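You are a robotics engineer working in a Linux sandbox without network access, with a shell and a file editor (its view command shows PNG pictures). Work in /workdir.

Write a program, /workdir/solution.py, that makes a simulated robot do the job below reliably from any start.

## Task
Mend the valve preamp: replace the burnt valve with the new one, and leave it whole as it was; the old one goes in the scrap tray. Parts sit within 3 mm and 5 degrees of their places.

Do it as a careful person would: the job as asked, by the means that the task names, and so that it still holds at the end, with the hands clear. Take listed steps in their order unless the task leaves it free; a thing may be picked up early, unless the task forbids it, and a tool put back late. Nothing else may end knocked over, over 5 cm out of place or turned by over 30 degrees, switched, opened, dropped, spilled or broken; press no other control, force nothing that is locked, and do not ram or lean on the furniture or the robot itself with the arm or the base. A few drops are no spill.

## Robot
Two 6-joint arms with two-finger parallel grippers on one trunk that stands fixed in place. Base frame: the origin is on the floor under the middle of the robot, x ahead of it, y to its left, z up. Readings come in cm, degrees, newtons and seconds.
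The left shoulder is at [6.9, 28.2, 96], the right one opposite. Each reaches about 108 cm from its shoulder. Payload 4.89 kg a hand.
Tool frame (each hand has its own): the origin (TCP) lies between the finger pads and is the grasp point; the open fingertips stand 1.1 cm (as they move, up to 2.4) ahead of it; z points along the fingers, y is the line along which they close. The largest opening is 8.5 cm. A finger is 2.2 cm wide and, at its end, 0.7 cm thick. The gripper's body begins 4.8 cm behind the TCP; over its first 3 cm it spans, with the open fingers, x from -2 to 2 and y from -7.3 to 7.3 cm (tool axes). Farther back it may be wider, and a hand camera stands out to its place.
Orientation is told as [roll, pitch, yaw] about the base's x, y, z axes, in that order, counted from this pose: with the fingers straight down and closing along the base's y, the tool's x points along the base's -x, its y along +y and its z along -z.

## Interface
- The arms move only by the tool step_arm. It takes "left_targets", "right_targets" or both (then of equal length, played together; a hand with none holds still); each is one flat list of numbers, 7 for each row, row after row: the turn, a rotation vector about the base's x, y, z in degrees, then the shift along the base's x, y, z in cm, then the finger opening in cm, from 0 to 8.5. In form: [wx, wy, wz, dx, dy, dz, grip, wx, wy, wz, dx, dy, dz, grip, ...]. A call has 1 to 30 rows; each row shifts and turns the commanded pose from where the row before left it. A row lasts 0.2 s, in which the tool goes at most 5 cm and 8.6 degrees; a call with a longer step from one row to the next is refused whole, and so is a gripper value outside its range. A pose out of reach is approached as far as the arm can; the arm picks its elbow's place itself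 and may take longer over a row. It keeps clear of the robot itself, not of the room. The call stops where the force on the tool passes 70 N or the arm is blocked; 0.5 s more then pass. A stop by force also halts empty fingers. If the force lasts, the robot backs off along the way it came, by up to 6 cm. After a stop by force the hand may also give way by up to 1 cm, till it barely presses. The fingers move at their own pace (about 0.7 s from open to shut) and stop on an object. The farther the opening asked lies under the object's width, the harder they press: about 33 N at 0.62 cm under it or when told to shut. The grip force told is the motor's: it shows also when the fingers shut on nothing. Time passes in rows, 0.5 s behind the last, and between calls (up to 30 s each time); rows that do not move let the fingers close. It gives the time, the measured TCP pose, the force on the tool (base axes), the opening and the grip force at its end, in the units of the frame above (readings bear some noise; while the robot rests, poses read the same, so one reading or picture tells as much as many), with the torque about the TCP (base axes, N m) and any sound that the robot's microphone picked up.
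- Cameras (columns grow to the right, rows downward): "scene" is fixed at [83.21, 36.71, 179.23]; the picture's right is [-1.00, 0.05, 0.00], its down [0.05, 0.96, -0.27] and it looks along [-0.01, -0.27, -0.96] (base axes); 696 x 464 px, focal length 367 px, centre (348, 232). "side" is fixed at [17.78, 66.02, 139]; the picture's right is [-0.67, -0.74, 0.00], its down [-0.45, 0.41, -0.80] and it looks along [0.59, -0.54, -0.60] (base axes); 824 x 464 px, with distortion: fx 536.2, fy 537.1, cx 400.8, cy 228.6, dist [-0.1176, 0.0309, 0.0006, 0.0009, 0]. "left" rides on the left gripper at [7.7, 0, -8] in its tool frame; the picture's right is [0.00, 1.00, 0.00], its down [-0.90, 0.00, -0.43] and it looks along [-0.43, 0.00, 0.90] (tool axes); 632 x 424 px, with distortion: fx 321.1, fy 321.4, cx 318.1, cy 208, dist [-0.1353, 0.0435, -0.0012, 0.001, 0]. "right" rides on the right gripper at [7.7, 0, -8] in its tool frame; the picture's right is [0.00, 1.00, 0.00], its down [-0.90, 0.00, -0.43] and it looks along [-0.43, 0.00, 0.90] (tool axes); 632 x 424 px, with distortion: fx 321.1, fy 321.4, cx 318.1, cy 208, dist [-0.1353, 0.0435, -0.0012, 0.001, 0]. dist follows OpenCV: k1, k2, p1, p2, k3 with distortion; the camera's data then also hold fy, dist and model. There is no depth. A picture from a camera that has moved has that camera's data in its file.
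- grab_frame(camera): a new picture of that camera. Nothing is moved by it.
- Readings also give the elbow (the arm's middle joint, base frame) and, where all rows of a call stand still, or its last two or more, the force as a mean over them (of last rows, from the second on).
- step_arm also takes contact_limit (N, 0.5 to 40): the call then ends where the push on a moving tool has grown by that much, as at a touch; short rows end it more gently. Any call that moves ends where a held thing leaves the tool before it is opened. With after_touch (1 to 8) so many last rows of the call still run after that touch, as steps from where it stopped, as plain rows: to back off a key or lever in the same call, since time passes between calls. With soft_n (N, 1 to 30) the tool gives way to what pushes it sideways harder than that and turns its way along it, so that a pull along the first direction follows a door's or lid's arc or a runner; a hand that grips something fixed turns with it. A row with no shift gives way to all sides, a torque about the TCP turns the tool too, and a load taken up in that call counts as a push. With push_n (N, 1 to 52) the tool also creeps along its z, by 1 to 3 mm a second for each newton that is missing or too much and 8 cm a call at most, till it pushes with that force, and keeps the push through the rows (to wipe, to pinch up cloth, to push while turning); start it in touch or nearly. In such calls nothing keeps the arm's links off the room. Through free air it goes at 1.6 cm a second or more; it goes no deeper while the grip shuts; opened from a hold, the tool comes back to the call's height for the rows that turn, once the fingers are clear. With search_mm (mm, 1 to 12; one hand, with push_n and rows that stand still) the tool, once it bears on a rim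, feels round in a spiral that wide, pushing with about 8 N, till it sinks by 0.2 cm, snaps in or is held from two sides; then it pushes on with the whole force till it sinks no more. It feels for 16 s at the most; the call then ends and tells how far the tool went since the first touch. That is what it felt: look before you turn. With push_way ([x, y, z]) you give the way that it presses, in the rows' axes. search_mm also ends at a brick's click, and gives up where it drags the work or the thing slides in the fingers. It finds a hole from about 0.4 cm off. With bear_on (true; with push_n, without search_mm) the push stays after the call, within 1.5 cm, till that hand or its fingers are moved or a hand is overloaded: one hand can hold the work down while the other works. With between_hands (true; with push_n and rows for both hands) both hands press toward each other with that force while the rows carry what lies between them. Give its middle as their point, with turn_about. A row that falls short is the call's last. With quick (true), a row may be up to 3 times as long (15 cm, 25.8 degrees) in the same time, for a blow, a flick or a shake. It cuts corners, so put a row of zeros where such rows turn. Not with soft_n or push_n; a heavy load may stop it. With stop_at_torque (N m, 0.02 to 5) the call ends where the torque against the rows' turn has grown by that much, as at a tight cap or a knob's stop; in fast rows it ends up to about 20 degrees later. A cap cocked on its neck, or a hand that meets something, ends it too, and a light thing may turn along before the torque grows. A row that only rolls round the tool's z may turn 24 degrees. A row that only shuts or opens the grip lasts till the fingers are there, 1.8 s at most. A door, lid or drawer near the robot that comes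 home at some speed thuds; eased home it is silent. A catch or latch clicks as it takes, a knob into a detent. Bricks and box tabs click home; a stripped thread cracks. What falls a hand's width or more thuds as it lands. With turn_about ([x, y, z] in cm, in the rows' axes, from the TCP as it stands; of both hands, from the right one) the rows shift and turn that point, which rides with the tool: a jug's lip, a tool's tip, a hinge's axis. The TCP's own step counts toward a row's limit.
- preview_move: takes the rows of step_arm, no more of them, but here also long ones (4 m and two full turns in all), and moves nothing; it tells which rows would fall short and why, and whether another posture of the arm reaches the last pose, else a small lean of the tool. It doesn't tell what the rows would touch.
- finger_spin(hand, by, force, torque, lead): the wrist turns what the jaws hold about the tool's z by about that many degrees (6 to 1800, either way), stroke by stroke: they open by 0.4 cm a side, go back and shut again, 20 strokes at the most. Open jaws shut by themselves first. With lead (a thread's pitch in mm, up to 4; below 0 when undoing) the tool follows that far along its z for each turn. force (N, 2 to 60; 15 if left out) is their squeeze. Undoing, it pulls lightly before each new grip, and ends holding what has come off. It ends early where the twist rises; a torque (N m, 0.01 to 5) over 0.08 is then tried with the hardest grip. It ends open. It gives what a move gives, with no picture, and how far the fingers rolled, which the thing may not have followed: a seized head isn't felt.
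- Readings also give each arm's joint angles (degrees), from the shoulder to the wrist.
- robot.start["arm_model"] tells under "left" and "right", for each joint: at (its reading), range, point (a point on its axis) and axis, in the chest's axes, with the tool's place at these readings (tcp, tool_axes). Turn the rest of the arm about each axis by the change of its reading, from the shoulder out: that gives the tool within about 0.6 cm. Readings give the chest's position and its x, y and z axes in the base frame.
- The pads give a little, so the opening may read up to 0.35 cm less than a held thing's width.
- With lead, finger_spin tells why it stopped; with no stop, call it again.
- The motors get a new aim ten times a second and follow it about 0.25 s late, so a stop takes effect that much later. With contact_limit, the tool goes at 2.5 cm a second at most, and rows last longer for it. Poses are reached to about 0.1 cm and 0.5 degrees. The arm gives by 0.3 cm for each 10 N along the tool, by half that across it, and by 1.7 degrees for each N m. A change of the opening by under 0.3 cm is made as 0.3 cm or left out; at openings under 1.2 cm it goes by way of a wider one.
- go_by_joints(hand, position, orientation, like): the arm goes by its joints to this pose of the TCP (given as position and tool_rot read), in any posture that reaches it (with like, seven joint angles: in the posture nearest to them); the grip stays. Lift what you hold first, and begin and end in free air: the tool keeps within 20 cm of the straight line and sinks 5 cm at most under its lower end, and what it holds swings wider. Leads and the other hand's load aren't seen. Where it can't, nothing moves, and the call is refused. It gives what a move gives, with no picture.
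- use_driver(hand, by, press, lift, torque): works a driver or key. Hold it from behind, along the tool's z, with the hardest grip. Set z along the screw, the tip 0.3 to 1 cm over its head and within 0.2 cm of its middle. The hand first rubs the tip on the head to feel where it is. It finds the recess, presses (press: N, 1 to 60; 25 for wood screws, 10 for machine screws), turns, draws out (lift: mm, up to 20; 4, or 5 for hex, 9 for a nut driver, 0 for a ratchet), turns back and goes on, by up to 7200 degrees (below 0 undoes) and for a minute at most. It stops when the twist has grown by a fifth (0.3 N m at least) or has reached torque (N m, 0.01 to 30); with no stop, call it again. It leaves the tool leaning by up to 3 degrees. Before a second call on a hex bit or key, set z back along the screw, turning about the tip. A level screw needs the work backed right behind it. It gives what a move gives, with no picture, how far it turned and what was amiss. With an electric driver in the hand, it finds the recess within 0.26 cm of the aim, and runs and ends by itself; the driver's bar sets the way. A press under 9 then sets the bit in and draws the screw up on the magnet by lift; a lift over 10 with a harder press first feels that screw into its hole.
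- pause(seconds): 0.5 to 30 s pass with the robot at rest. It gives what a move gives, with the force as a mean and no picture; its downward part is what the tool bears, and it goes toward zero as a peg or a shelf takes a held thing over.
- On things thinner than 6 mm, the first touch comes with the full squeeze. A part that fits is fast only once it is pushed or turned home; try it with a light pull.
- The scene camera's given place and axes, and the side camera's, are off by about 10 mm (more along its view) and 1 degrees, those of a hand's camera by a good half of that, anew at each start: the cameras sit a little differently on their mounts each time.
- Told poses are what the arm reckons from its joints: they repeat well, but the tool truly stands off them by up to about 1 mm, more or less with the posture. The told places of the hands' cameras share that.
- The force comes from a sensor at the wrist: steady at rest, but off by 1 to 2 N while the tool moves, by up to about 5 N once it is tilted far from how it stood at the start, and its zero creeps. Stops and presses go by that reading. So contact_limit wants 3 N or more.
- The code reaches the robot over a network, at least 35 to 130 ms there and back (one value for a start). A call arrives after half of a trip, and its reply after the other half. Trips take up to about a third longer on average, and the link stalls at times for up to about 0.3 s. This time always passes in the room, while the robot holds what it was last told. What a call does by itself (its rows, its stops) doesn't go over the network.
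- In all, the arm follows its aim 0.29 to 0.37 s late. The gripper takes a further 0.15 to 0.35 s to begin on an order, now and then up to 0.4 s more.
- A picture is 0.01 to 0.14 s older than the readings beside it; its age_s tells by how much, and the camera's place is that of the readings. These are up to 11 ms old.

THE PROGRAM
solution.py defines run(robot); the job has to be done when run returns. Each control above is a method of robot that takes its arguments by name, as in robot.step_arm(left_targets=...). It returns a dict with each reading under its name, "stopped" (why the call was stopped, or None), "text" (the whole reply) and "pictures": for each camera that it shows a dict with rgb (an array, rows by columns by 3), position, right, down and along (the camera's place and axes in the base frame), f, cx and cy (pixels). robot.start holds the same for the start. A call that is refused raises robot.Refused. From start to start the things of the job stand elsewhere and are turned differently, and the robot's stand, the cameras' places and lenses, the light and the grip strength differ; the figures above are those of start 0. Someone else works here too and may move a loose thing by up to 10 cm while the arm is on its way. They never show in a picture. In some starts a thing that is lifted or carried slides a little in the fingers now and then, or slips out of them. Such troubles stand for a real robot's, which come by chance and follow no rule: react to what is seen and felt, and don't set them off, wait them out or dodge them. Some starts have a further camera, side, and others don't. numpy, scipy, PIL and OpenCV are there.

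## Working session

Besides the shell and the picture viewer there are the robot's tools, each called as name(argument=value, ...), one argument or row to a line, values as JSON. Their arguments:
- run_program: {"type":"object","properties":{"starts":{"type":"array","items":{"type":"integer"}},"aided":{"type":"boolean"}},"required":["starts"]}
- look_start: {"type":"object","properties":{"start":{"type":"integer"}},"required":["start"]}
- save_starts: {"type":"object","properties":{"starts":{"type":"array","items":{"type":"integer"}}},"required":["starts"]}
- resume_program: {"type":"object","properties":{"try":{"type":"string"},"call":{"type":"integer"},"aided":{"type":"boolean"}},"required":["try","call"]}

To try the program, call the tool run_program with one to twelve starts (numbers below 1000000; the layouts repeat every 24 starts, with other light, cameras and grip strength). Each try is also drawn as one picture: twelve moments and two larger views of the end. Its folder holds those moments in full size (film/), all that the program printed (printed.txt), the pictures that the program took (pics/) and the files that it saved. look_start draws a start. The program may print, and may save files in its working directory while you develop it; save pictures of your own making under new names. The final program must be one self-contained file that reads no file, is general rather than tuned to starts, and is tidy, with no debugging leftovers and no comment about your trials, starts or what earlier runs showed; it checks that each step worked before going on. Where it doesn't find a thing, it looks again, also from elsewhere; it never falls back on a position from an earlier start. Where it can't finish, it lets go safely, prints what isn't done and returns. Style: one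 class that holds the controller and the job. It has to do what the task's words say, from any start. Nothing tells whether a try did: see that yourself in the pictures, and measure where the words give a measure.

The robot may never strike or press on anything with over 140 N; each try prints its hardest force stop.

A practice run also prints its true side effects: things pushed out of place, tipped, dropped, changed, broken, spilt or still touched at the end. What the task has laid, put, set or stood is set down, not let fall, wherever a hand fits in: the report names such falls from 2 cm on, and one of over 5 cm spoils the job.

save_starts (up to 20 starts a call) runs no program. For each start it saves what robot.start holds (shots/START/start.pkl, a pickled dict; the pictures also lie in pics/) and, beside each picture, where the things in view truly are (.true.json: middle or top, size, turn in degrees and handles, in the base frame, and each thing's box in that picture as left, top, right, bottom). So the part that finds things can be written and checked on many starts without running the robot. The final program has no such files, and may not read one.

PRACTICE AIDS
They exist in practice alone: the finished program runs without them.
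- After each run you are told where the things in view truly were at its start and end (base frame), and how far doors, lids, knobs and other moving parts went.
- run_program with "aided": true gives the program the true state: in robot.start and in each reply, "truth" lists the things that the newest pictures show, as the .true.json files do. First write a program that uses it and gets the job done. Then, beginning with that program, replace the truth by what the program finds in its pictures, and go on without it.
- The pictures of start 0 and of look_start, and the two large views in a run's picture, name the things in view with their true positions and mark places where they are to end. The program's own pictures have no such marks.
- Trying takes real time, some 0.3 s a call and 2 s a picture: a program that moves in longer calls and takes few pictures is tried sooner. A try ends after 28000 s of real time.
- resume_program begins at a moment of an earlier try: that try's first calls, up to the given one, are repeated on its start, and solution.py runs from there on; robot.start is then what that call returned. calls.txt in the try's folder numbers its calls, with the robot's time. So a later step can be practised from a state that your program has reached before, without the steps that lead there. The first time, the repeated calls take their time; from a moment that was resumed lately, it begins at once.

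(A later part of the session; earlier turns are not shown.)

```bash
cd /workdir && wc -l src/*.py dev.py && cat src/00_head.py src/10_arm.py
```

```text
  245 src/00_head.py
  246 src/10_arm.py
   98 src/20_cam.py
  143 src/25_fit.py
   87 src/30_survey.py
   80 src/35_map.py
  149 src/40_find.py
  129 src/50_plan.py
  277 src/60_hand.py
   65 dev.py
 1519 total
"""Mend the valve preamp: take off cage and shield, swap the burnt valve, put both back.

Lengths are in cm, angles in degrees, poses are 4 x 4 matrices in the base frame.
A part's own frame has its origin in the middle of its foot and its z toward its top.
"""
from contextlib import suppress
from itertools import product
from types import SimpleNamespace

import cv2
import numpy as np
from scipy import ndimage
from scipy.optimize import least_squares
from scipy.spatial.transform import Rotation

HANDS = ("left", "right")
X, Y, Z = np.eye(3)
TOOL_DOWN = np.diag([-1.0, 1.0, -1.0])
OPEN = 8.5
JOINT_STEP = np.array([2.2, 2.2, 4, 7, 7, 7.5])     # about one row's worth of each joint
HOVER = 6.0                 # how far over a grasp the hand stops to look
TRIES = 6
HARDEST_PUSH = 36.0
MATCH = 0.33                # an outline that scores less in close views is not the part's

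USUAL_DESK_HEIGHT = 71.0    # only a first guess: the height is measured
MAP_STEP = 0.3
MAP_LEVELS = np.array([0.3, 0.7, 1.1, 1.5, 2, 2.6, 3.3, 4.2, 5.3, 6.6, 8, 10, 12, 14, 16, 18, 21])
TALLEST = MAP_LEVELS[-1]    # what has not been seen counts as this high

# The preamp's frame lies on the desk under its middle; x runs from its front to its back.
DECK = np.array([13.9, 21.9, 4.8])
SOCKETS = np.array([[-3.0, y, DECK[2]] for y in (-4.8, 0.0, 4.8)])
SOCKET_RADIUS, SOCKET_HEIGHT = 1.15, 0.9
SOCKET_DEPTH = 0.55         # how far the pins drop in before they have to be pushed
VALVE_SEAT = 0.2            # height of a seated valve's pin tips over the deck
CAGE = np.array([5.2, 17.4, 7.8])
CAGE_BARS = np.arange(-7.8, 6.7, 1.2)
SHIELD = np.array([2.9, 2.9, 6.6])
SHIELD_BORE = 0.81
VALVE = np.array([2.1, 2.1, 6.0])
TRAY = np.array([9.0, 11.0, 2.6])
TRAY_FLOOR = 0.4


def unit(v):
    v = np.asarray(v, float)
    return v / np.maximum(np.linalg.norm(v, axis=-1, keepdims=True), 1e-9)


def turn(axis, degrees):
    """Rotation matrices about an axis."""
    return Rotation.from_rotvec(unit(axis) * np.radians(degrees)[..., None]).as_matrix()


def frame(position=(0, 0, 0), axes=np.eye(3)):
    position, axes = np.asarray(position, float), np.asarray(axes, float)
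    pose = np.zeros(np.broadcast_shapes(position.shape[:-1], axes.shape[:-2]) + (4, 4))
    pose[..., :3, :3], pose[..., :3, 3], pose[..., 3, 3] = axes, position, 1
    return pose


def carry(pose, points):
    """Points of a frame (or of several frames), told in the frame around it."""
    return np.asarray(points, float) @ np.swapaxes(pose[..., :3, :3], -1, -2) + (
        pose[..., None, :3, 3] if pose.ndim > 2 else pose[:3, 3])


CAMERA = frame((7.71, 0, -8.07), turn(Y, -25.5) @ turn(Z, 90))    # a hand's camera in its tool frame


def shifted(pose, shift):
    return frame(shift) @ pose


def nudged(pose, change):
    """The pose after a small shift and turn in its own axes."""
    return pose @ frame(change[:3], Rotation.from_rotvec(change[3:], degrees=True).as_matrix())


def heading(v):
    return np.degrees(np.arctan2(v[..., 1], v[..., 0]))


def is_lying(pose):
    return abs(pose[2, 2]) < 0.7


def angle_between(a, b):
    return np.degrees(np.arccos(np.clip(np.sum(unit(a) * unit(b), axis=-1), -1, 1)))


def box(pose, size, middle=None):
    """A box that stands on the pose's origin, unless its middle is given."""
    middle = (0, 0, size[2] / 2) if middle is None else middle
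    return SimpleNamespace(pose=pose @ frame(middle), half=np.array(size) / 2, round=False)


def cylinder(pose, radius, length):
    return SimpleNamespace(pose=pose @ frame((0, 0, length / 2)),
                           half=np.array([radius, radius, length / 2]), round=True)


def distance_to(solid, points):
    """Signed distance of points from a box or cylinder."""
    x, y, z = np.moveaxis(np.abs((points - solid.pose[:3, 3]) @ solid.pose[:3, :3]), -1, 0)
    if solid.round:
        gaps = np.hypot(x, y) - solid.half[0], z - solid.half[2]
    else:
        gaps = x - solid.half[0], y - solid.half[1], z - solid.half[2]
    return np.sqrt(sum(np.maximum(g, 0) ** 2 for g in gaps)) + np.minimum(np.maximum.reduce(gaps), 0)


def hides(solid, points, eye):
    """Whether a solid, taken as a slightly smaller box, stands between points and an eye."""
    start, end = ((at - solid.pose[:3, 3]) @ solid.pose[:3, :3] for at in (points, eye))
    near, far = ((side * (solid.half - 0.2) - start) / (end - start + 1e-9) for side in (-1, 1))
    return np.maximum(np.minimum(near, far).max(axis=-1), 0) < np.maximum(near, far).min(axis=-1)


def facing(poses, point):
    """Poses of a round thing, spun about its axis till x looks toward a point."""
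    axis = poses[..., :3, 2]
    side = unit(np.cross(axis, point - poses[..., :3, 3]))
    return frame(poses[..., :3, 3], np.stack([np.cross(side, axis), side, axis], -1))


# An outline has a row for each of its points: place, direction, outward, and the radius by which
# a rounded edge bulges from that place.

def edge(a, b, outward=Z, rounding=0.0, step=0.4):
    a, b = np.asarray(a, float), np.asarray(b, float)
    count = max(2, int(np.linalg.norm(b - a) / step))
    return np.array([[*(a + (i + 0.5) / count * (b - a)), *unit(b - a), *outward, rounding] for i in range(count)])


def arc(middle, radius, count, span=360):
    """A level circle, or the part of it that faces +x."""
    spokes = turn(Z, ((np.arange(count) + 0.5) / count - 0.5) * span) @ X
    return np.hstack([middle + radius * spokes, np.cross(Z, spokes), spokes, np.zeros((count, 1))])


def rectangle(middle, size, rounding=0.0, step=0.4):
    """The edges round the top of a box, without its corners."""
    half = np.array([size[0] / 2 - rounding, size[1] / 2 - rounding, 0])
    corners = [middle + half * (x, y, 0) - rounding * Z for x, y in ((1, 1), (-1, 1), (-1, -1), (1, -1))]
    return np.vstack([edge(a + 0.08 * (b - a), b - 0.08 * (b - a), unit(np.cross(b - a, Z)) + Z, rounding, step)
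                      for a, b in zip(corners, corners[1:] + corners[:1])])


def flanks(low, high, radius, step):
    """The two sides of a cylinder that is seen from +x."""
    return np.vstack([edge(low * Z, high * Z, side * Y, radius, step) for side in (-1, 1)])


def dome(height, radius):
    spokes = turn(X, np.linspace(-100, 100, 11)) @ Z
    return np.hstack([np.tile(height * Z, (11, 1)), np.cross(X, spokes), spokes, np.full((11, 1), radius)])


def clear_valve_outline():
    """Pins, two mica discs with the plate between them, and the silvered dome."""
    return np.vstack([flanks(0.15, 1.3, 0.58, 0.28), arc(1.78 * Z, 0.88, 9, 190), flanks(2.2, 3.3, 0.62, 0.36),
                      arc(3.85 * Z, 0.88, 9, 190), arc(4.41 * Z, 0.97, 7, 150), dome(4.79, 1.02)])


def burnt_valve_outline():
    """Pins, and glass too dark to see through."""
    pins = [edge((0.4, y, 0.1), (0.4, y, 0.6), step=0.18) for y in (-0.59, -0.09, 0.09, 0.59)]
    return np.vstack(pins + [arc(0.76 * Z, 0.92, 7, 170), flanks(0.9, 4.4, 0.96, 0.45), arc(4.37 * Z, 0.96, 5, 140),
                             dome(4.75, 0.98)])


def shield_outline():
    top, radius = SHIELD[2] * Z, SHIELD[0] / 2
    return np.vstack([arc(top, radius, 18), arc(top, SHIELD_BORE, 16), flanks(0.3, 6.3, radius, 0.9),
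                      arc(0 * Z, radius, 8, 170)])


def cage_outline():
    """The frame and bars of the top, and the upright corners."""
    x, y, top = CAGE * (0.5, 0.5, 1) - (0.01, 0.02, 0.07)
    bars = np.concatenate([CAGE_BARS - 0.15, CAGE_BARS + 0.15])
    return np.vstack([rectangle(top * Z, (2 * (x - inset), 2 * (y - inset)), step=0.9) for inset in (0, 0.26)]
                     + [edge((0.5 - x, at, top), (x - 0.5, at, top), step=1.3) for at in bars]
                     + [edge((i * x, j * y, 0.5), (i * x, j * y, top - 0.5), step=1.3)
                        for i, j in product((-1, 1), repeat=2)])


def tray_outline():
    return np.vstack([rectangle(TRAY[2] * Z, TRAY - inset, step=0.7) for inset in (0.1, 0.7)])


def preamp_outline(shielded):
    """The edges that show sharply from all sides: deck, panel, shields, choke and capacitor."""
    return np.vstack([rectangle(DECK[2] * Z, DECK, 0.1), edge((-7, -10, 0.67), (-7, 10, 0.67), step=0.7),
                      rectangle((4.65, -2.04, 8.29), (3.15, 3.84)), arc((4.56, -7.81, 9.32), 1.28, 24)]
                     + [arc(socket + SHIELD[2] * Z, radius, 24)
                        for socket, radius in product(shielded, (1.47, SHIELD_BORE))])


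def preamp_solids(pose, opened=None):
    """The chassis and what stays on it: all shields, but for that of an opened socket."""
    deck = pose @ frame(DECK[2] * Z)
    return ([box(pose, DECK), box(deck @ frame((4.5, 5.5, 0)), (3.7, 6.1, 5.0)),
             box(deck @ frame((4.65, -2.04, 0)), (3.2, 3.9, 3.5)), cylinder(deck @ frame((4.56, -7.81, 0)), 1.3, 4.55)]
            + [box(deck @ frame((-3, y, 0)), (4.5, 0.7, 1.3)) for y in (-7.9, 7.9)]
            + [cylinder(pose @ frame(at), *((SOCKET_RADIUS, SOCKET_HEIGHT) if i == opened else (SHIELD[0] / 2, SHIELD[2])))
               for i, at in enumerate(SOCKETS)])


class ValveJob:
    """The controller of both arms and the job that it does."""

    def __init__(self, robot):
        self.robot = robot
        self.reply = robot.start
        self.arms = {hand: self.measure_arm(hand) for hand in HANDS}
        self.opening = {hand: OPEN for hand in HANDS}
        self.mount = {camera: np.zeros(6) for camera in HANDS + ("scene",)}
        self.hold = None
        self.heard = ""
        self.failed = []
        self.views = []
        self.desk = USUAL_DESK_HEIGHT
        self.amp = None
        self.socket = None
        self.fixed = []
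        self.map = None
        self.cage = self.make_part("cage", CAGE, cage_outline(), lift=8.2, loose=1.1, press=4.3)
        self.shield = self.make_part("shield", SHIELD, shield_outline(), lift=7.8, loose=0.25, press=1.6)
        self.burnt = self.make_part("burnt valve", VALVE, burnt_valve_outline(), lift=3.0, lies=True)
        self.new = self.make_part("new valve", VALVE, clear_valve_outline(), lift=2.5, loose=0.1, press=0.0, lies=True)
        self.tray = self.make_part("scrap tray", TRAY, tray_outline())
        self.parts = self.cage, self.shield, self.burnt, self.new, self.tray

    @staticmethod
    def make_part(name, size, outline, lift=0.0, loose=0.0, press=0.0, lies=False):
        """A loose thing.

        lift: how far over its seat it is clear of all; loose: how high it rests there before it is pushed home;
        press: the opening with which the fingertips push on its top; lies: whether it is laid down, not stood.
        Its pose is None while it is in a hand or lost, and then last tells where it was."""
        return SimpleNamespace(name=name, size=size, outline=outline, round=size[0] == size[1], lift=lift, loose=loose,
                               press=press, lies=lies, pose=None, last=None, seat=None, seated=False, askew=False)

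    # ------------------------------------------------------------------ kinematics

    def measure_arm(self, hand):
        """The link lengths and joint senses of one arm, from the robot's own model."""
        model = self.robot.start["arm_model"][hand]
        point, axis = np.array(model["point"]), np.array(model["axis"])
        across = axis[1]

        def in_plane(a, b):
            return np.linalg.norm(np.cross(point[b] - point[a], across))

        return SimpleNamespace(
            base=point[0] + self.robot.start["chest position"], sense=np.sign(axis[0][2]),
            upper=in_plane(1, 3), fore=in_plane(3, 4), side=(point[5] - point[0]) @ across,
            wrist=np.linalg.norm(np.cross(point[6] - point[5], axis[6])),
            tool=np.linalg.norm(np.cross(model["tcp"] - point[5], axis[5])))

    def joints_for(self, hand, poses):
        """Joint angles for tool poses, and how many degrees each stays inside the easy range."""
        arm = self.arms[hand]
        tool_x, tool_z = poses[..., :3, 0], poses[..., :3, 2]
        wrist = poses[..., :3, 3] - arm.tool * tool_z - arm.base
        radius = np.maximum(np.hypot(wrist[..., 0], wrist[..., 1]), 20)
        swing = np.radians(heading(wrist)) - np.arcsin(arm.side / radius)
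        out = np.stack([np.cos(swing), np.sin(swing), 0 * swing], -1)
        across = np.cross(Z, out)
        lean = np.arcsin(np.clip(np.sum(tool_z * across, -1), -1, 1))
        pitch = np.arctan2(-np.sum(tool_z * out, -1), -tool_z[..., 2])
        link = np.cos(pitch)[..., None] * out - np.sin(pitch)[..., None] * Z
        end = wrist - arm.wrist * link
        far, high = np.sum(end * out, -1), end[..., 2]
        stretch = (far ** 2 + high ** 2 - arm.upper ** 2 - arm.fore ** 2) / (2 * arm.upper * arm.fore)
        elbow = np.arccos(np.clip(stretch, -1, 1))
        shoulder = np.arctan2(far, high) - np.arctan2(arm.fore * np.sin(elbow),
                                                      arm.upper + arm.fore * np.cos(elbow))
        spin = np.arctan2(np.sum(np.cross(-link, tool_x) * tool_z, -1), np.sum(-link * tool_x, -1))
        joints = np.degrees(np.stack([swing, shoulder, elbow, pitch, lean, spin], -1))
        bend = joints[..., 1] + joints[..., 2] - joints[..., 3]
        room = np.minimum.reduce([
            joints[..., 2] - 12, 150 - joints[..., 2], 100 - joints[..., 1], bend - 35, 225 - bend,
            72 - np.abs(joints[..., 4]), 171 - np.abs(joints[..., 5])])
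        return joints, room

    def arm_at(self, hand, joints):
        """The tool pose, and the points from elbow to wrist, for joint angles."""
        arm = self.arms[hand]
        swing, shoulder, elbow, pitch, lean, spin = np.moveaxis(np.radians(joints)[..., None], -2, 0)
        out = np.cos(swing) * X + np.sin(swing) * Y
        across = np.cross(Z, out)

        def along(angle):
            return np.sin(angle) * out + np.cos(angle) * Z

        bend = arm.base + arm.upper * along(shoulder)
        end = bend + arm.fore * along(shoulder + elbow)
        link = along(pitch + np.pi / 2)
        wrist = end + arm.side * across + arm.wrist * link
        tool_z = np.sin(lean) * across - np.cos(lean) * along(pitch)
        tool_x = -np.cos(spin) * link - np.sin(spin) * np.cross(tool_z, link)
        pose = frame(wrist + arm.tool * tool_z, np.stack([tool_x, np.cross(tool_z, tool_x), tool_z], -1))
        return pose, np.stack([bend, end, end + arm.side * across, wrist], -2)

    def tool(self, hand):
        angles = Rotation.from_euler("xyz", self.reply[hand + "_tool_rot"], degrees=True)
        return frame(self.reply[hand + "_position"], angles.as_matrix() @ TOOL_DOWN)

    def force(self, hand):
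        return np.array(self.reply[hand + "_wrist_force"], float)

    def width(self, hand):
        return self.reply[hand + "_width"]

    # ------------------------------------------------------------------ clearance

    @staticmethod
    def fingertip(opening):
        """How far the fingertips stand ahead of the TCP: they swing on links."""
        return np.sqrt(5.749 ** 2 - (opening / 2 - 0.57) ** 2) - 3.33

    def hand_balls(self, opening):
        """Balls (x, y, z, radius) in the tool frame that fill the gripper and its camera."""
        tip, pad = self.fingertip(opening), opening / 2
        finger = [(x, pad + y, tip - 0.1 - back, 0.1) for x, y, back in
                  product((-1, 0, 1), (0.1, 0.6), (0, 0.9, 1.8, 2.7, 3.5))]
        finger += [(x, pad + 1.0, tip - back, 0.3) for x, back in product((-0.4, 0.4), (1.0, 2.0, 3.0))]
        finger += [(x, pad + 0.8, tip - 4.4, 0.8) for x in (-1.15, 0, 1.15)]
        for share, x in product((0, 0.33, 0.67, 1), (-0.8, 0.8)):
            knuckle = np.array([x, pad + 2.5, tip - 5.1, 0.8])
            finger.append(knuckle + share * (np.array([x, 6.2, tip - 10.0, 0.8]) - knuckle))
        body = [(0, y, z, 2.0) for y, z in ((-1, -6.8), (1, -6.8), (-2.6, -8.5), (2.6, -8.5))]
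        body += [(0, 0, z, 4.1) for z in (-12.6, -16, -20)]
        body += [(8.2, y, -10, 2.2) for y in (-0.8, 0.8)] + [(5.5, 0, -11.8, 1.2)]
        body += [(-4.2, y, z, 1.6) for y, z in product((-0.7, 0.7), (-9.6, -11.3))]
        return np.vstack([finger, np.array(finger) * (1, -1, 1, 1), body])

    def arm_balls(self, hand, poses, opening, load=()):
        """Middles and radii of the balls that fill arm, hand and load at each of the tool poses."""
        balls = np.vstack([self.hand_balls(opening), *load])
        chain = self.arm_at(hand, self.joints_for(hand, poses)[0])[1]
        links = [chain[:, i] + share * (chain[:, i + 1] - chain[:, i])
                 for i, shares in enumerate(((0, 0.3, 0.5, 0.7, 0.85), (-0.25, 0, 0.5), (-0.2, 0, 0.5, 1)))
                 for share in shares]
        return (np.concatenate([carry(poses, balls[:, :3]), np.stack(links, 1)], 1),
                np.concatenate([balls[:, 3], np.full(len(links), 5.2)]))

    @staticmethod
    def shape(part, pose=None):
        pose = part.pose if pose is None else pose
        return cylinder(pose, part.size[0] / 2, part.size[2]) if part.round else box(pose, part.size)

    def solids(self, without=()):
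        """The shapes of the preamp and of the parts that stand or lie somewhere."""
        solids = list(self.fixed)
        for part in self.parts:
            if part.pose is None or any(part is other for other in without):
                continue
            if part is self.tray:
                solids += [box(part.pose @ frame(side * (TRAY / 2 - 0.25) * axis), np.where(axis, 0.5, TRAY))
                           for side, axis in product((-1, 1), (X, Y))] + [box(part.pose, (*TRAY[:2], TRAY_FLOOR))]
            else:
                solids.append(self.shape(part))
        return solids

    def gaps(self, points, without=()):
        """Distance of points from the nearest thing that stands on the desk."""
        return np.minimum.reduce([self.clutter_distance(points)]
                                 + [distance_to(solid, points) for solid in self.solids(without)])

    def clearance(self, hand, poses, opening, without=(), load=()):
        """For each tool pose, the least gap between arm, hand or load and what is on the desk."""
        points, radii = self.arm_balls(hand, poses, opening, load)
        return np.minimum(self.gaps(points, without) - radii, 4 * (points[..., 2] - radii - self.desk)).min(axis=1)

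    def between_arms(self, hand, poses):
        """For each tool pose, the gap to the other arm as it stands."""
        other = HANDS[hand == "left"]
        (ours, radii), (theirs, their_radii) = (self.arm_balls(name, at, OPEN)
                                                for name, at in ((hand, poses), (other, self.tool(other)[None])))
        apart = np.linalg.norm(ours[:, radii > 0.5, None] - theirs[0, their_radii > 0.5], axis=-1)
        return (apart - radii[radii > 0.5, None] - their_radii[their_radii > 0.5]).min(axis=(1, 2))

    @staticmethod
    def body(part):
        """Middles of balls of about a centimetre's radius that fill a part."""
        ticks = [np.linspace(1.05 - size / 2, size / 2 - 1.05, int(np.ceil(size / 2.1))) for size in part.size]
        return np.array(list(product(*ticks))) + part.size[2] / 2 * Z

    def load(self, hand):
        """Balls in the tool frame that fill what the hand holds."""
        if self.hold is None or self.hold.hand != hand:
            return ()
        return [(*middle, 1.2) for middle in carry(np.linalg.inv(self.hold.pose), self.body(self.hold.part))]

    # ------------------------------------------------------------------ motion

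    def take_in(self, reply):
        self.reply = reply
        self.heard += "".join(line for line in reply["text"].splitlines() if line.startswith("heard"))
        if self.hold is not None and self.width(self.hold.hand) < self.hold.width - 0.6:
            self.lose_hold()
            raise RuntimeError("it slipped out of the fingers")

    def send(self, hand, rows, **options):
        """Play rows of (turn, shift) with the hand's present opening; False if they were cut short."""
        for first in range(0, len(rows), 30):
            flat = [float(v) for row in rows[first:first + 30] for v in (*row, self.opening[hand])]
            self.take_in(self.robot.step_arm(**{hand + "_targets": flat}, **options))
            if self.reply["stopped"]:
                return False
        return True

    def follow(self, hand, poses, pace=4.0, **options):
        """Move the tool through poses, in straight lines from each to the next."""
        rows, last = [], self.tool(hand)
        for pose in poses:
            twist = Rotation.from_matrix(pose[:3, :3] @ last[:3, :3].T).as_rotvec(degrees=True)
            shift = pose[:3, 3] - last[:3, 3]
            count = max(1, int(np.ceil(max(np.linalg.norm(twist) / 8.2, np.linalg.norm(shift) / pace))))
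            rows += [np.concatenate([twist, shift]) / count] * count
            last = pose
        return self.send(hand, rows, **options)

    def set_opening(self, hand, opening):
        if opening != self.opening[hand]:
            self.opening[hand] = float(opening)
            self.send(hand, [np.zeros(6)])

    def rise(self, hand, height, pace=3.0):
        return self.follow(hand, [shifted(self.tool(hand), height * Z)], pace)

    def lower(self, hand, height, limit):
        """Go straight down to a height, or till something is met twice at the same place; the height reached."""
        for _ in range(6):
            before = self.tool(hand)
            if self.follow(hand, [shifted(before, (height - before[2, 3]) * Z)], 0.25, contact_limit=limit):
                break
            if before[2, 3] - self.tool(hand)[2, 3] < 0.08:
                break
        return self.tool(hand)[2, 3]

    def leg(self, hand, start, end):
        """Tool poses from one set of joint angles to another, three for each row."""
        return self.arm_at(hand, np.linspace(start, end, 1 + 3 * int(np.ceil(np.linalg.norm((end - start) / JOINT_STEP)))))[0]

    def climb(self, hand, pose, level):
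        """Tool poses up to a level: straight up as far as the arm reaches, then on by the shoulder alone."""
        poses = shifted(pose, np.arange(0, max(level - pose[2, 3], 0) + 1, 1.2)[:, None] * Z)
        joints, room = self.joints_for(hand, poses)
        last = np.cumprod(room[1:] > 0).sum()
        beyond = self.leg(hand, joints[last], joints[last] - (0, len(poses) - 1 - last, 0, 0, 0, 0))
        return np.concatenate([poses[:last + 1], beyond[1:]])

    def route(self, hand, goal):
        """Tool poses of a free way to the goal: up as far as need be, across evenly in the joints, and down.

        On the way across, the load has room to slide down in the fingers."""
        ends, width, load = (self.tool(hand), goal), self.width(hand), self.load(hand)
        for need, level in product((1.5, 0.5), np.arange(min(end[2, 3] for end in ends), self.desk + 52, 2.5)):
            up, down = (self.climb(hand, end, level) for end in ends)
            across = self.leg(hand, *self.joints_for(hand, np.stack([up[-1], down[-1]]))[0])
            gaps = [self.clearance(hand, poses, width, load=load) for poses in (up, down, across)]
            sag = self.clearance(hand, shifted(across, -2 * Z), width, load=load) if load and len(across) > 4 else gaps[2]
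            if (min(gaps[2].min(), sag.min()) > need and all(gap.min() > min(need, gap[0] - 0.2) for gap in gaps[:2])
                    and self.between_arms(hand, across).min() > 3):
                return [*up[:0:-3][::-1], *across[3::3], *down[::-1][3:-1:3], goal]
        return None

    def travel(self, hand, goal):
        """Go to a pose in free air; the other arm stands aside first."""
        self.stand_aside(HANDS[hand == "left"])
        self.go_round(hand, goal)

    def go_round(self, hand, goal):
        for _ in range(2):
            poses = self.route(hand, goal)
            if poses is None:
                raise RuntimeError(f"there is no free way for the {hand} arm")
            if self.follow(hand, poses):
                return
        raise RuntimeError(f"the {hand} arm was stopped on its way: {self.reply['stopped']}")

    def stand_aside(self, hand):
        rest = self.arm_at(hand, np.array([-22 * self.arms[hand].sense, 2, 90, 0, 0, 0], float))[0]
        if np.linalg.norm(rest[:3, 3] - self.tool(hand)[:3, 3]) > 2:
            self.go_round(hand, rest)
```

```bash
cd /workdir && cat src/60_hand.py
```

```text
    # ------------------------------------------------------------------ handling

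    def pick(self, grip):
        """Look once more, take hold of the part and lift it clear."""
        hand, part, planned = grip.hand, grip.part, grip.part.pose
        self.stand_aside(HANDS[hand == "left"])
        self.set_opening(hand, OPEN)
        self.go_over(hand, grip.take, HOVER)
        self.confirm(part, self.snap(hand))
        take, rise = part.pose @ np.linalg.inv(planned) @ grip.take, part.lift if self.over_seat(part) else 3.0
        if np.linalg.norm(take[:3, 3] - grip.take[:3, 3]) > 0.6:
            raise RuntimeError("it has moved")
        self.set_opening(hand, grip.opening)
        self.follow(hand, [shifted(take, (HOVER - 1.5) * Z)])
        blocked = self.lower(hand, take[2, 3], 6) > take[2, 3] + 0.3
        if not blocked:
            self.follow(hand, [take])
            self.set_opening(hand, 0)
        part.last, part.pose, part.seated = part.pose, None, False
        if blocked or abs(self.width(hand) - grip.width) > 0.45:
            self.set_opening(hand, grip.opening)
            self.rise(hand, HOVER)
            self.failed.append(take)
            raise RuntimeError("the fingers did not get round it")
        self.hold = grip
        self.rise(hand, 1.0, pace=0.5)
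        self.rise(hand, rise - 1.0, pace=2.0)

    def go_over(self, hand, pose, rise):
        """Travel to a point over a chosen tool pose; if there is no way, that pose is shunned from then on."""
        try:
            self.travel(hand, shifted(pose, rise * Z))
        except RuntimeError:
            self.failed.append(pose)
            raise

    def over_seat(self, part):
        return np.linalg.norm(self.middle(part)[:2] - (self.amp @ part.seat)[:2, 3]) < 3

    def held_pose(self):
        return self.tool(self.hold.hand) @ np.linalg.inv(self.hold.pose)

    def lose_hold(self):
        self.hold.part.last, self.hold = self.held_pose(), None

    def let_go(self, rise):
        """Open the fingers a little and rise off the part, which stays as it is."""
        grip = self.hold
        grip.part.pose = self.held_pose()
        self.lose_hold()
        self.set_opening(grip.hand, grip.opening)
        self.rise(grip.hand, rise, pace=2.0)

    def check_hold(self, view):
        """See whether the part has slid down or tipped between the pads, and reckon with its new pose if so."""
        grip, part, axes = self.hold, self.hold.part, view.tool[:3, :3]
        if self.end_on(part, grip.pose):
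            return
        expected = view.tool @ np.linalg.inv(grip.pose)
        seen, kept = self.sharpen([view], part, expected, (0.31, 0.11, 0.31, 0, 0, 0), 0.1, 2, axes)
        downs = unit(np.linspace(-grip.take[2, :3], -axes[2], 7) * (1, 0, 1)) @ axes.T
        slides = (np.arange(0.3, 3.7, 0.1)[:, None, None] * downs).reshape(-1, 1, 3) + np.outer((-0.1, 0, 0.1), axes[:, 0])
        poses = shifted(expected, slides.reshape(-1, 3) + axes[:, 1] * (axes[:, 1] @ (seen - expected)[:3, 3]))
        scores = self.scores([view], part, poses, 0.05) - 0.02 * np.linalg.norm(slides, axis=-1).ravel()
        slid, score = self.sharpen([view], part, poses[np.argmax(scores)], (0.11, 0.11, 0.11, 0, 0, 0), 0.1, 2, axes)
        pose, score = (slid, score) if score > kept + 0.08 else (expected, kept)
        tipped, better = self.sharpen([view], part, pose, (0.9, 0, 0.9, 0, 24, 0), 0.1, 3, axes)
        if better > max(score + 0.15, MATCH):
            pose = tipped
        grip.pose = np.linalg.inv(pose) @ view.tool

    def place_for(self, places, rise, like=None):
        """The tool pose for the easiest of the places; a little over it if the fingers would touch first."""
        grip = self.hold
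        poses, costs = places(grip.part)
        for over in (0, 0.5, 1.0):
            give = self.easiest(grip.hand, grip, shifted(poses, over * Z), costs, rise, like)[1]
            if give is not None:
                return shifted(give, -over * Z)
        raise RuntimeError("it cannot be brought there as it is held")

    def bring_over(self, places, rise, check):
        """Carry the held part over the easiest of its places and look; the tool pose that puts it there."""
        hand, give = self.hold.hand, self.place_for(places, rise)
        for _ in range(3):
            self.go_over(hand, give, rise)
            view = self.snap(hand)
            self.check_hold(view)
            check(view)
            planned, give = give, self.place_for(places, rise, give)
            if np.linalg.norm(give[:3, 3] - planned[:3, 3]) < 0.5 and np.abs(give - planned)[:3, :3].max() < 0.03:
                self.follow(hand, [shifted(give, rise * Z)])
                return give
        raise RuntimeError("it does not keep still in the fingers")

    def put_down(self, places, check=lambda view: None):
        """Lower the held part till the desk or the tray bears it, and let go."""
        hand, part = self.hold.hand, self.hold.part
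        give = self.bring_over(places, 4.0, check)
        early = self.lower(hand, give[2, 3] - 3.0, 3.5) - give[2, 3]
        if early > 1.0:
            # Either something lies there or the part hangs lower than was thought: allow for both.
            self.map.bare[np.linalg.norm(self.map.cells - self.middle(part, self.held_pose()), axis=-1) < 6] = 0
            self.hold.pose = self.hold.pose @ frame(early * give[2, :3])
            self.rise(hand, 4.0)
            raise RuntimeError("it met something before it was down")
        planned = give @ np.linalg.inv(self.hold.pose)
        self.let_go(HOVER)
        part.pose, part.askew = planned, False

    def put_by(self, part):
        """Put the held part on bare desk and see that it stays there."""
        hand = self.hold.hand
        self.put_down(self.parking)
        self.set_opening(hand, OPEN)
        self.confirm(part, self.snap(hand))

    def put_in_tray(self, part):
        hand = self.hold.hand
        self.put_down(self.tray_places, self.check_tray)
        self.set_opening(hand, OPEN)
        self.confirm(part, self.snap(hand))

    def check_tray(self, view):
        try:
            self.confirm(self.tray, view)
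        except RuntimeError:
            self.find(self.tray)

    def put_in_seat(self, part):
        """Lower the held part into its seat, feeling for the way in where it meets a rim, and push it home."""
        hand, self.heard = self.hold.hand, ""
        give = self.bring_over(self.seat_place, part.lift, self.check_preamp)

        rest, felt, felt_at = give[2, 3] + part.loose, False, np.inf
        if part is self.new:
            # The pins go in by only half a centimetre, so the socket's rim is touched first, for its height.
            beside = shifted(give, 0.55 * give[:3, 1])
            self.follow(hand, [shifted(beside, 1.6 * Z)])
            rest = self.lower(hand, rest - 0.5, 4) - SOCKET_DEPTH
            self.follow(hand, [shifted(at, (rest + 1.0 - give[2, 3]) * Z) for at in (beside, give)])
        while True:
            proud = self.lower(hand, rest - 0.7, 5) - rest
            if proud < 0.2 or proud > felt_at - 1.2:
                break
            self.send(hand, [np.zeros(6)] * 2, push_n=10, search_mm=5, push_way=[0, 0, -1])
            felt, felt_at = "held from two sides" in self.reply["text"] or "snap" in self.heard, proud
        if proud > (1.0 if felt else 0.2):
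            self.rise(hand, part.lift, pace=1.0)
            raise RuntimeError("it does not find its way in")
        offset = (self.tool(hand)[:3, 3] - give[:3, 3]) * (1, 1, 0)
        self.let_go(HOVER)
        self.give_seat(part, part.seat[:3, 3])
        if "snap" not in self.heard:
            self.press(hand, part, offset)

    def press(self, hand, part, offset):
        """Push on the part's top with the fingertips, harder and harder, till it snaps home."""
        top = carry(part.pose, part.size[2] * Z) + offset
        tools = []
        for tilt, spin in product((0, 6, -6, 12, -12, 20, -20), range(0, 360, 15) if part.round else (90, 270)):
            axes = part.pose[:3, :3] @ turn(Z, spin) @ turn(Y, tilt) @ TOOL_DOWN
            lowest = -1.1 * np.sign(tilt and axes[2, 0]) * bool(part.press)
            tools.append(frame(top - axes @ (lowest, 0, self.fingertip(part.press)), axes))
        tools = np.array(tools)
        joints, room = self.joints_for(hand, shifted(tools, 2 * Z))
        free = (room > 0) & (self.clearance(hand, tools, part.press, [part, self.new]) > 0.5)
        if not free.any():
            raise RuntimeError("its top is out of reach")
        cost = angle_between(tools[:, :3, 2], -Z) + np.abs(joints[:, 5] - self.joints_for(hand, self.tool(hand))[0][5]) / 100
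        touch = tools[np.argmin(np.where(free, cost, np.inf))]
        self.set_opening(hand, part.press)
        self.travel(hand, shifted(touch, (part.loose + 1.5) * Z))
        idle = self.force(hand)[2]
        if -0.5 < self.lower(hand, touch[2, 3] - 0.7, 4) - touch[2, 3] < part.loose + 0.9:
            for _ in range(20):
                if "snap" in self.heard or self.force(hand)[2] - idle > HARDEST_PUSH:
                    break
                self.send(hand, [(0, 0, 0, 0, 0, -0.2)])
        self.follow(hand, [shifted(touch, 3 * Z)], pace=1.0)
        if "snap" not in self.heard:
            part.last, part.pose, part.seated = part.pose, None, False
            raise RuntimeError("it does not snap home")

    def plan_move(self, part, places, rise):
        """The grip to take a part with, and whether it goes straight to its place, not by way of the desk."""
        to_seat = is_lying(part.pose) and places == self.seat_place
        direct = None if to_seat and part.askew else self.choose_grip(part, places, rise)
        if direct is None or to_seat and direct.effort > 4:
            relay = self.choose_grip(part, self.parking, 4.0)
            if relay is not None and (direct is None or relay.effort + 1 < direct.effort):
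                return relay, False
        if direct is None:
            part.last, part.pose, part.seated = part.pose, None, False
            raise RuntimeError("no hand can get at it")
        return direct, True

    def move_part(self, part, places, finish, rise, arrived):
        """Take a part to one of its places. Where that goes wrong, find it again or take hold anew."""
        for _ in range(TRIES):
            try:
                if self.hold is not None:
                    self.put_by(part)
                if part.pose is None:
                    self.find(part)
                if arrived(part):
                    return
                grip, direct = self.plan_move(part, places, rise)
                self.pick(grip)
                if direct:
                    finish(part)
                    return
                self.put_by(part)
            except RuntimeError as trouble:
                print(f"{part.name}: {trouble}")
        raise RuntimeError(f"the {part.name} could not be moved to its place")

    # ------------------------------------------------------------------ the job

    def look_round(self):
        self.find_preamp()
        self.draw_map()
        self.find(self.tray)
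        self.find(self.new)
        self.draw_map()

    def off_preamp(self, part):
        balls = carry(part.pose, self.body(part))
        return distance_to(box(self.amp, DECK + (0, 0, 20)), balls).min() > 2.5 and not self.in_tray(part)

    def in_tray(self, part):
        return distance_to(self.shape(self.tray), self.middle(part)) < 0

    def take_off(self, part):
        self.move_part(part, self.parking, self.put_by, 4.0, self.off_preamp)

    def scrap(self, part):
        self.move_part(part, self.tray_places, self.put_in_tray, 4.0, self.in_tray)

    def put_on(self, part):
        self.move_part(part, self.seat_place, self.put_in_seat, part.lift, lambda part: part.seated)

    def run(self):
        steps = [("look at the work", self.look_round),
                 ("take off the cage", lambda: self.take_off(self.cage)),
                 ("find the burnt valve", self.find_burnt),
                 ("take off its shield", lambda: self.take_off(self.shield)),
                 ("put the burnt valve in the scrap tray", lambda: self.scrap(self.burnt)),
                 ("plug in the new valve", lambda: self.put_on(self.new)),
                 ("put the shield back", lambda: self.put_on(self.shield)),
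                 ("put the cage back", lambda: self.put_on(self.cage))]
        try:
            while steps:
                steps[0][1]()
                steps.pop(0)
            print("The preamp is mended.")
        except (RuntimeError, self.robot.Refused) as trouble:
            print(f"Stopped, because {trouble}. Not done: {'; '.join(name for name, _ in steps)}.")
        self.clear_hands()

    def clear_hands(self):
        """Set down what is still held, and take both arms out of the way."""
        with suppress(RuntimeError):
            if self.hold is not None:
                self.put_down(self.parking)
        with suppress(RuntimeError):
            if self.hold is not None:
                self.lower(self.hold.hand, self.desk, 3.5)
                self.let_go(HOVER)
        for hand in HANDS:
            with suppress(RuntimeError):
                self.stand_aside(hand)


def run(robot):
    ValveJob(robot).run()
```

```bash
cd /workdir && cat src/40_find.py
```

```text
    # ------------------------------------------------------------------ finding the parts

    def support(self, spots):
        """Spots on the desk, raised to the deck or the tray's floor where these lie over them."""
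        level = np.where(distance_to(box(self.amp, DECK), spots + Z) < 0, DECK[2], 0.0)
        if self.tray.pose is not None:
            level[distance_to(self.shape(self.tray), spots + Z) < 0] = TRAY_FLOOR
        return spots + level[..., None] * Z

    @staticmethod
    def resting(part, spots, headings, lying):
        """Poses of a part that stands or lies with its middle over each spot, turned each way."""
        axes = turn(Z, np.asarray(headings, float)) @ (turn(Y, 90) if lying else np.eye(3))
        foot = part.size[0] / 2 * Z - part.size[2] / 2 * axes[..., 2] if lying else 0 * axes[..., 2]
        return frame(spots[:, None] + foot, axes).reshape(-1, 4, 4)

    @staticmethod
    def middle(part, pose=None):
        pose = part.pose if pose is None else pose
        return pose[..., :3, 3] + part.size[2] / 2 * pose[..., :3, 2]

    def sharpen(self, views, part, pose, spans, step, twist, axes=np.eye(3)):
        """The best pose, and its score, on a grid that spans so far along and about the axes."""
        ticks = [size * np.arange(-(span // size), span // size + 1) for span, size in zip(spans, [step] * 3 + [twist] * 3)]
        changes, pivot = np.array(list(product(*ticks))), frame(self.middle(part, pose), axes)
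        moves = frame(changes[:, :3], Rotation.from_rotvec(changes[:, 3:], degrees=True).as_matrix())
        poses = pivot @ moves @ np.linalg.inv(pivot) @ pose
        scores = self.scores(views, part, poses, 0.4 * step)
        return poses[np.argmax(scores)], scores.max()

    def candidates(self, views, part, poses, count):
        """The likeliest few of the poses, each at a place of its own and made more exact."""
        scores, found = self.scores(views, part, poses, 0.2), []
        for _ in range(count):
            best = poses[np.argmax(scores)]
            scores[np.linalg.norm(self.middle(part, poses) - self.middle(part, best), axis=1) < 2] = -1
            found.append(self.sharpen(views, part, best, (0.5, 0.5, 0, 0, 0, 9), 0.15, 3))
        return sorted(found, key=lambda entry: -entry[1])

    def red_patch(self, views):
        """The tray's likely pose: it is the widest red patch on the desk."""
        cells = self.map.cells[::2, ::2]
        seen = np.array([self.in_sight(view, cells + Z) for view in views])
        red, green, _ = np.moveaxis([self.sample(view.rgb, self.project(view, cells + Z)) for view in views], -1, 0)
        share = np.sum(seen * (red > 1.8 * green + 10), axis=0) / np.maximum(seen.sum(axis=0), len(views) / 3)
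        share = ndimage.uniform_filter(share, 15)
        spots = self.ground(cells[np.unravel_index(np.argmax(share), share.shape)], 2.5, 0.5, self.desk)
        poses = self.resting(self.tray, spots.reshape(-1, 3), range(0, 180, 6), False)
        return self.candidates(views, self.tray, poses, 1)

    def pale_bars(self, views):
        """Poses at which a valve may lie: where the views show a pale bar with a bright end on the desk."""
        cells = self.map.cells + VALVE[0] / 2 * Z
        seen = np.array([self.in_sight(view, cells, self.solids([self.new])) for view in views])
        grey, hue = np.moveaxis([self.sample(self.tint(view), self.project(view, cells)) for view in views], -1, 0)
        pale = np.sum(seen * np.clip(grey / 0.8, 0, 1) * np.clip(2.4 - 10 * hue, 0, 1), axis=0) / np.maximum(seen.sum(axis=0), 1)
        patch, headings, scores = self.ground((0, 0), 4.5, MAP_STEP, 0), range(0, 360, 10), []
        for way in headings:
            along, across, _ = np.moveaxis(patch @ turn(Z, way), -1, 0)
            apart = np.hypot(np.maximum(np.abs(along) - 2, 0), across)
            dome, body, around = (cv2.filter2D(pale, -1, area / area.sum()) for area in (
                np.hypot(along - 1.9, across) < 0.8, (np.abs(across) < 0.55) & (np.abs(along + 1) < 1.8), np.abs(apart - 1.7) < 0.4))
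            scores.append(np.minimum(dome - 1.5 * around, 2.5 * (body - around)) + 0.5 * (dome - 1.5 * around))
        best = np.max(scores, axis=0) * (ndimage.uniform_filter(self.map.bare, 27) > 0.2)
        best -= 0.05 * np.maximum(distance_to(box(self.amp, DECK), cells) - 18, 0)
        best -= sum(0.3 * (ndimage.maximum_filter(self.map.height, size) > 13) for size in (17, 27))
        found = []
        for _ in range(5):
            cell = np.unravel_index(np.argmax(best), best.shape)
            pose = self.resting(self.new, self.map.cells[cell][None], [headings[np.argmax(scores, axis=0)[cell]]], True)[0]
            pose, score = self.sharpen(views, self.new, pose, (0.65, 0.65, 0, 0, 0, 16), 0.15, 4)
            found.append((pose, best[cell] + 2 * score))
            best[np.linalg.norm(cells - cells[cell], axis=-1) < 4] = -1
        return sorted(found, key=lambda entry: -entry[1])[:3]

    def outlines_near(self, views, part, reach):
        """Likely poses of a part that has fallen or been moved, within reach of where it last was."""
        spots = self.support(self.ground(self.middle(part, part.last), reach, 0.5, self.desk).reshape(-1, 3))
        spots = spots[np.min([distance_to(solid, spots + 1.1 * Z) for solid in self.solids()], axis=0) > 0.3]
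        ways = [0] if part.round else heading(part.last[:3, 0]) + np.arange(-84, 85, 6)
        poses = [self.resting(part, spots, ways, False)]
        if part.round:
            poses.append(self.resting(part, spots, range(0, 360, 15), True))
        if part.seat is not None:
            poses.append(shifted(self.amp @ part.seat, np.arange(0, 2, 0.3)[:, None] * Z))
        return self.candidates(views, part, np.concatenate(poses), 3)

    def guesses(self, views, part, reach):
        found = self.red_patch(views) if part is self.tray else self.pale_bars(views) if part is self.new else []
        if part.last is not None and part is not self.tray:
            near = self.outlines_near(views, part, reach)
            found = near[:1] + found[:2] + near[1:]
        return [pose for pose, _ in found]

    def measure(self, views, part, pose):
        """A part's pose from close views, its score, and whether it rests askew."""
        hiding, rounds = self.solids([part]), ((0, 4), (0, 2.5), (0, 2))
        swing = 8 if not part.round else 180 if is_lying(pose) else 0
        pose, _ = self.sharpen(views, part, pose, (1.5, 1.5, 0, 0, 0, swing), 0.375, 8)
        free, score = self.sharpen(views, part, shifted(pose, 0.4 * Z), (0.4, 0.4, 0.61, 12, 12, 6), 0.2, 6)
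        free, _ = self.fit(views, part, free, (0.5, 0.5, 0.5, 8, 8, 0 if part.round else 8), rounds, hiding, axes=free[:3, :3])
        lying, middle = is_lying(free), self.middle(part, free)
        spot = self.support(np.array([[*middle[:2], self.desk]]))
        level = self.resting(part, spot, [heading(free[:3, 2 if lying else 0])], lying)[0]
        if angle_between(level[:3, 2], free[:3, 2]) > 7 or abs(self.middle(part, level)[2] - middle[2]) > 0.5:
            return free, score, True
        return self.fit(views, part, level, (0.5, 0.5, 0, 0, 0, 8 * bool(swing)), rounds, hiding)[0], score, False

    def examine(self, part, pose):
        """Look closely, from two sides, whether the part is at a guessed pose; note it if so."""
        middle = self.middle(part, pose)
        hand = self.nearer(middle)
        way = pose[:3, 2] if is_lying(pose) else np.cross(middle - self.arms[hand].base, Z)
        part.pose = pose
        try:
            views = [self.look(hand, middle, 11 + part.size.max(), side * unit(way * (1, 1, 0)) - Z) for side in (0.45, -0.45)]
        finally:
            part.pose = None
        pose, score, askew = self.measure(views, part, pose)
        if score > MATCH:
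            part.pose, part.askew, part.seated = pose, askew, False
            self.views += views
            self.carve(views)
        return score > MATCH

    def find(self, part):
        """Find a part: in the survey if it was never seen, else round its last place, and then farther afield."""
        part.pose, part.seated = None, False
        if part.last is None and any(self.examine(part, pose) for pose in self.guesses(self.views, part, 0)):
            return
        middle = self.amp[:3, 3] if part.last is None else np.array([*self.middle(part, part.last)[:2], self.desk + 3])
        for reach, distance, way in ((12, 29, Y), (16, 34, X), (24, 42, Y)):
            views = [self.look(self.nearer(middle), middle, distance, side * way - Z) for side in (0.35, 0, -0.35)]
            if any(self.examine(part, pose) for pose in self.guesses(views, part, reach)):
                return
        raise RuntimeError(f"the {part.name} was not found")

    def confirm(self, part, view):
        """Check in one more picture that a part is still at its pose, and take up a small difference."""
        if part.seated:
            self.check_preamp(view)
            return
        swing = 6 * (not part.round or is_lying(part.pose))
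        pose, score = self.sharpen([view], part, part.pose, (1.5, 1.5, 0, 0, 0, swing), 0.12, 2)
        if score < 0.85 * MATCH:
            part.last, part.pose = part.pose, None
            raise RuntimeError(f"the {part.name} is not where it was")
        part.pose = self.fit([view], part, pose, (0.3, 0.3, 0, 0, 0, swing), ((0, 3), (0, 2)), self.solids([part]))[0]
```

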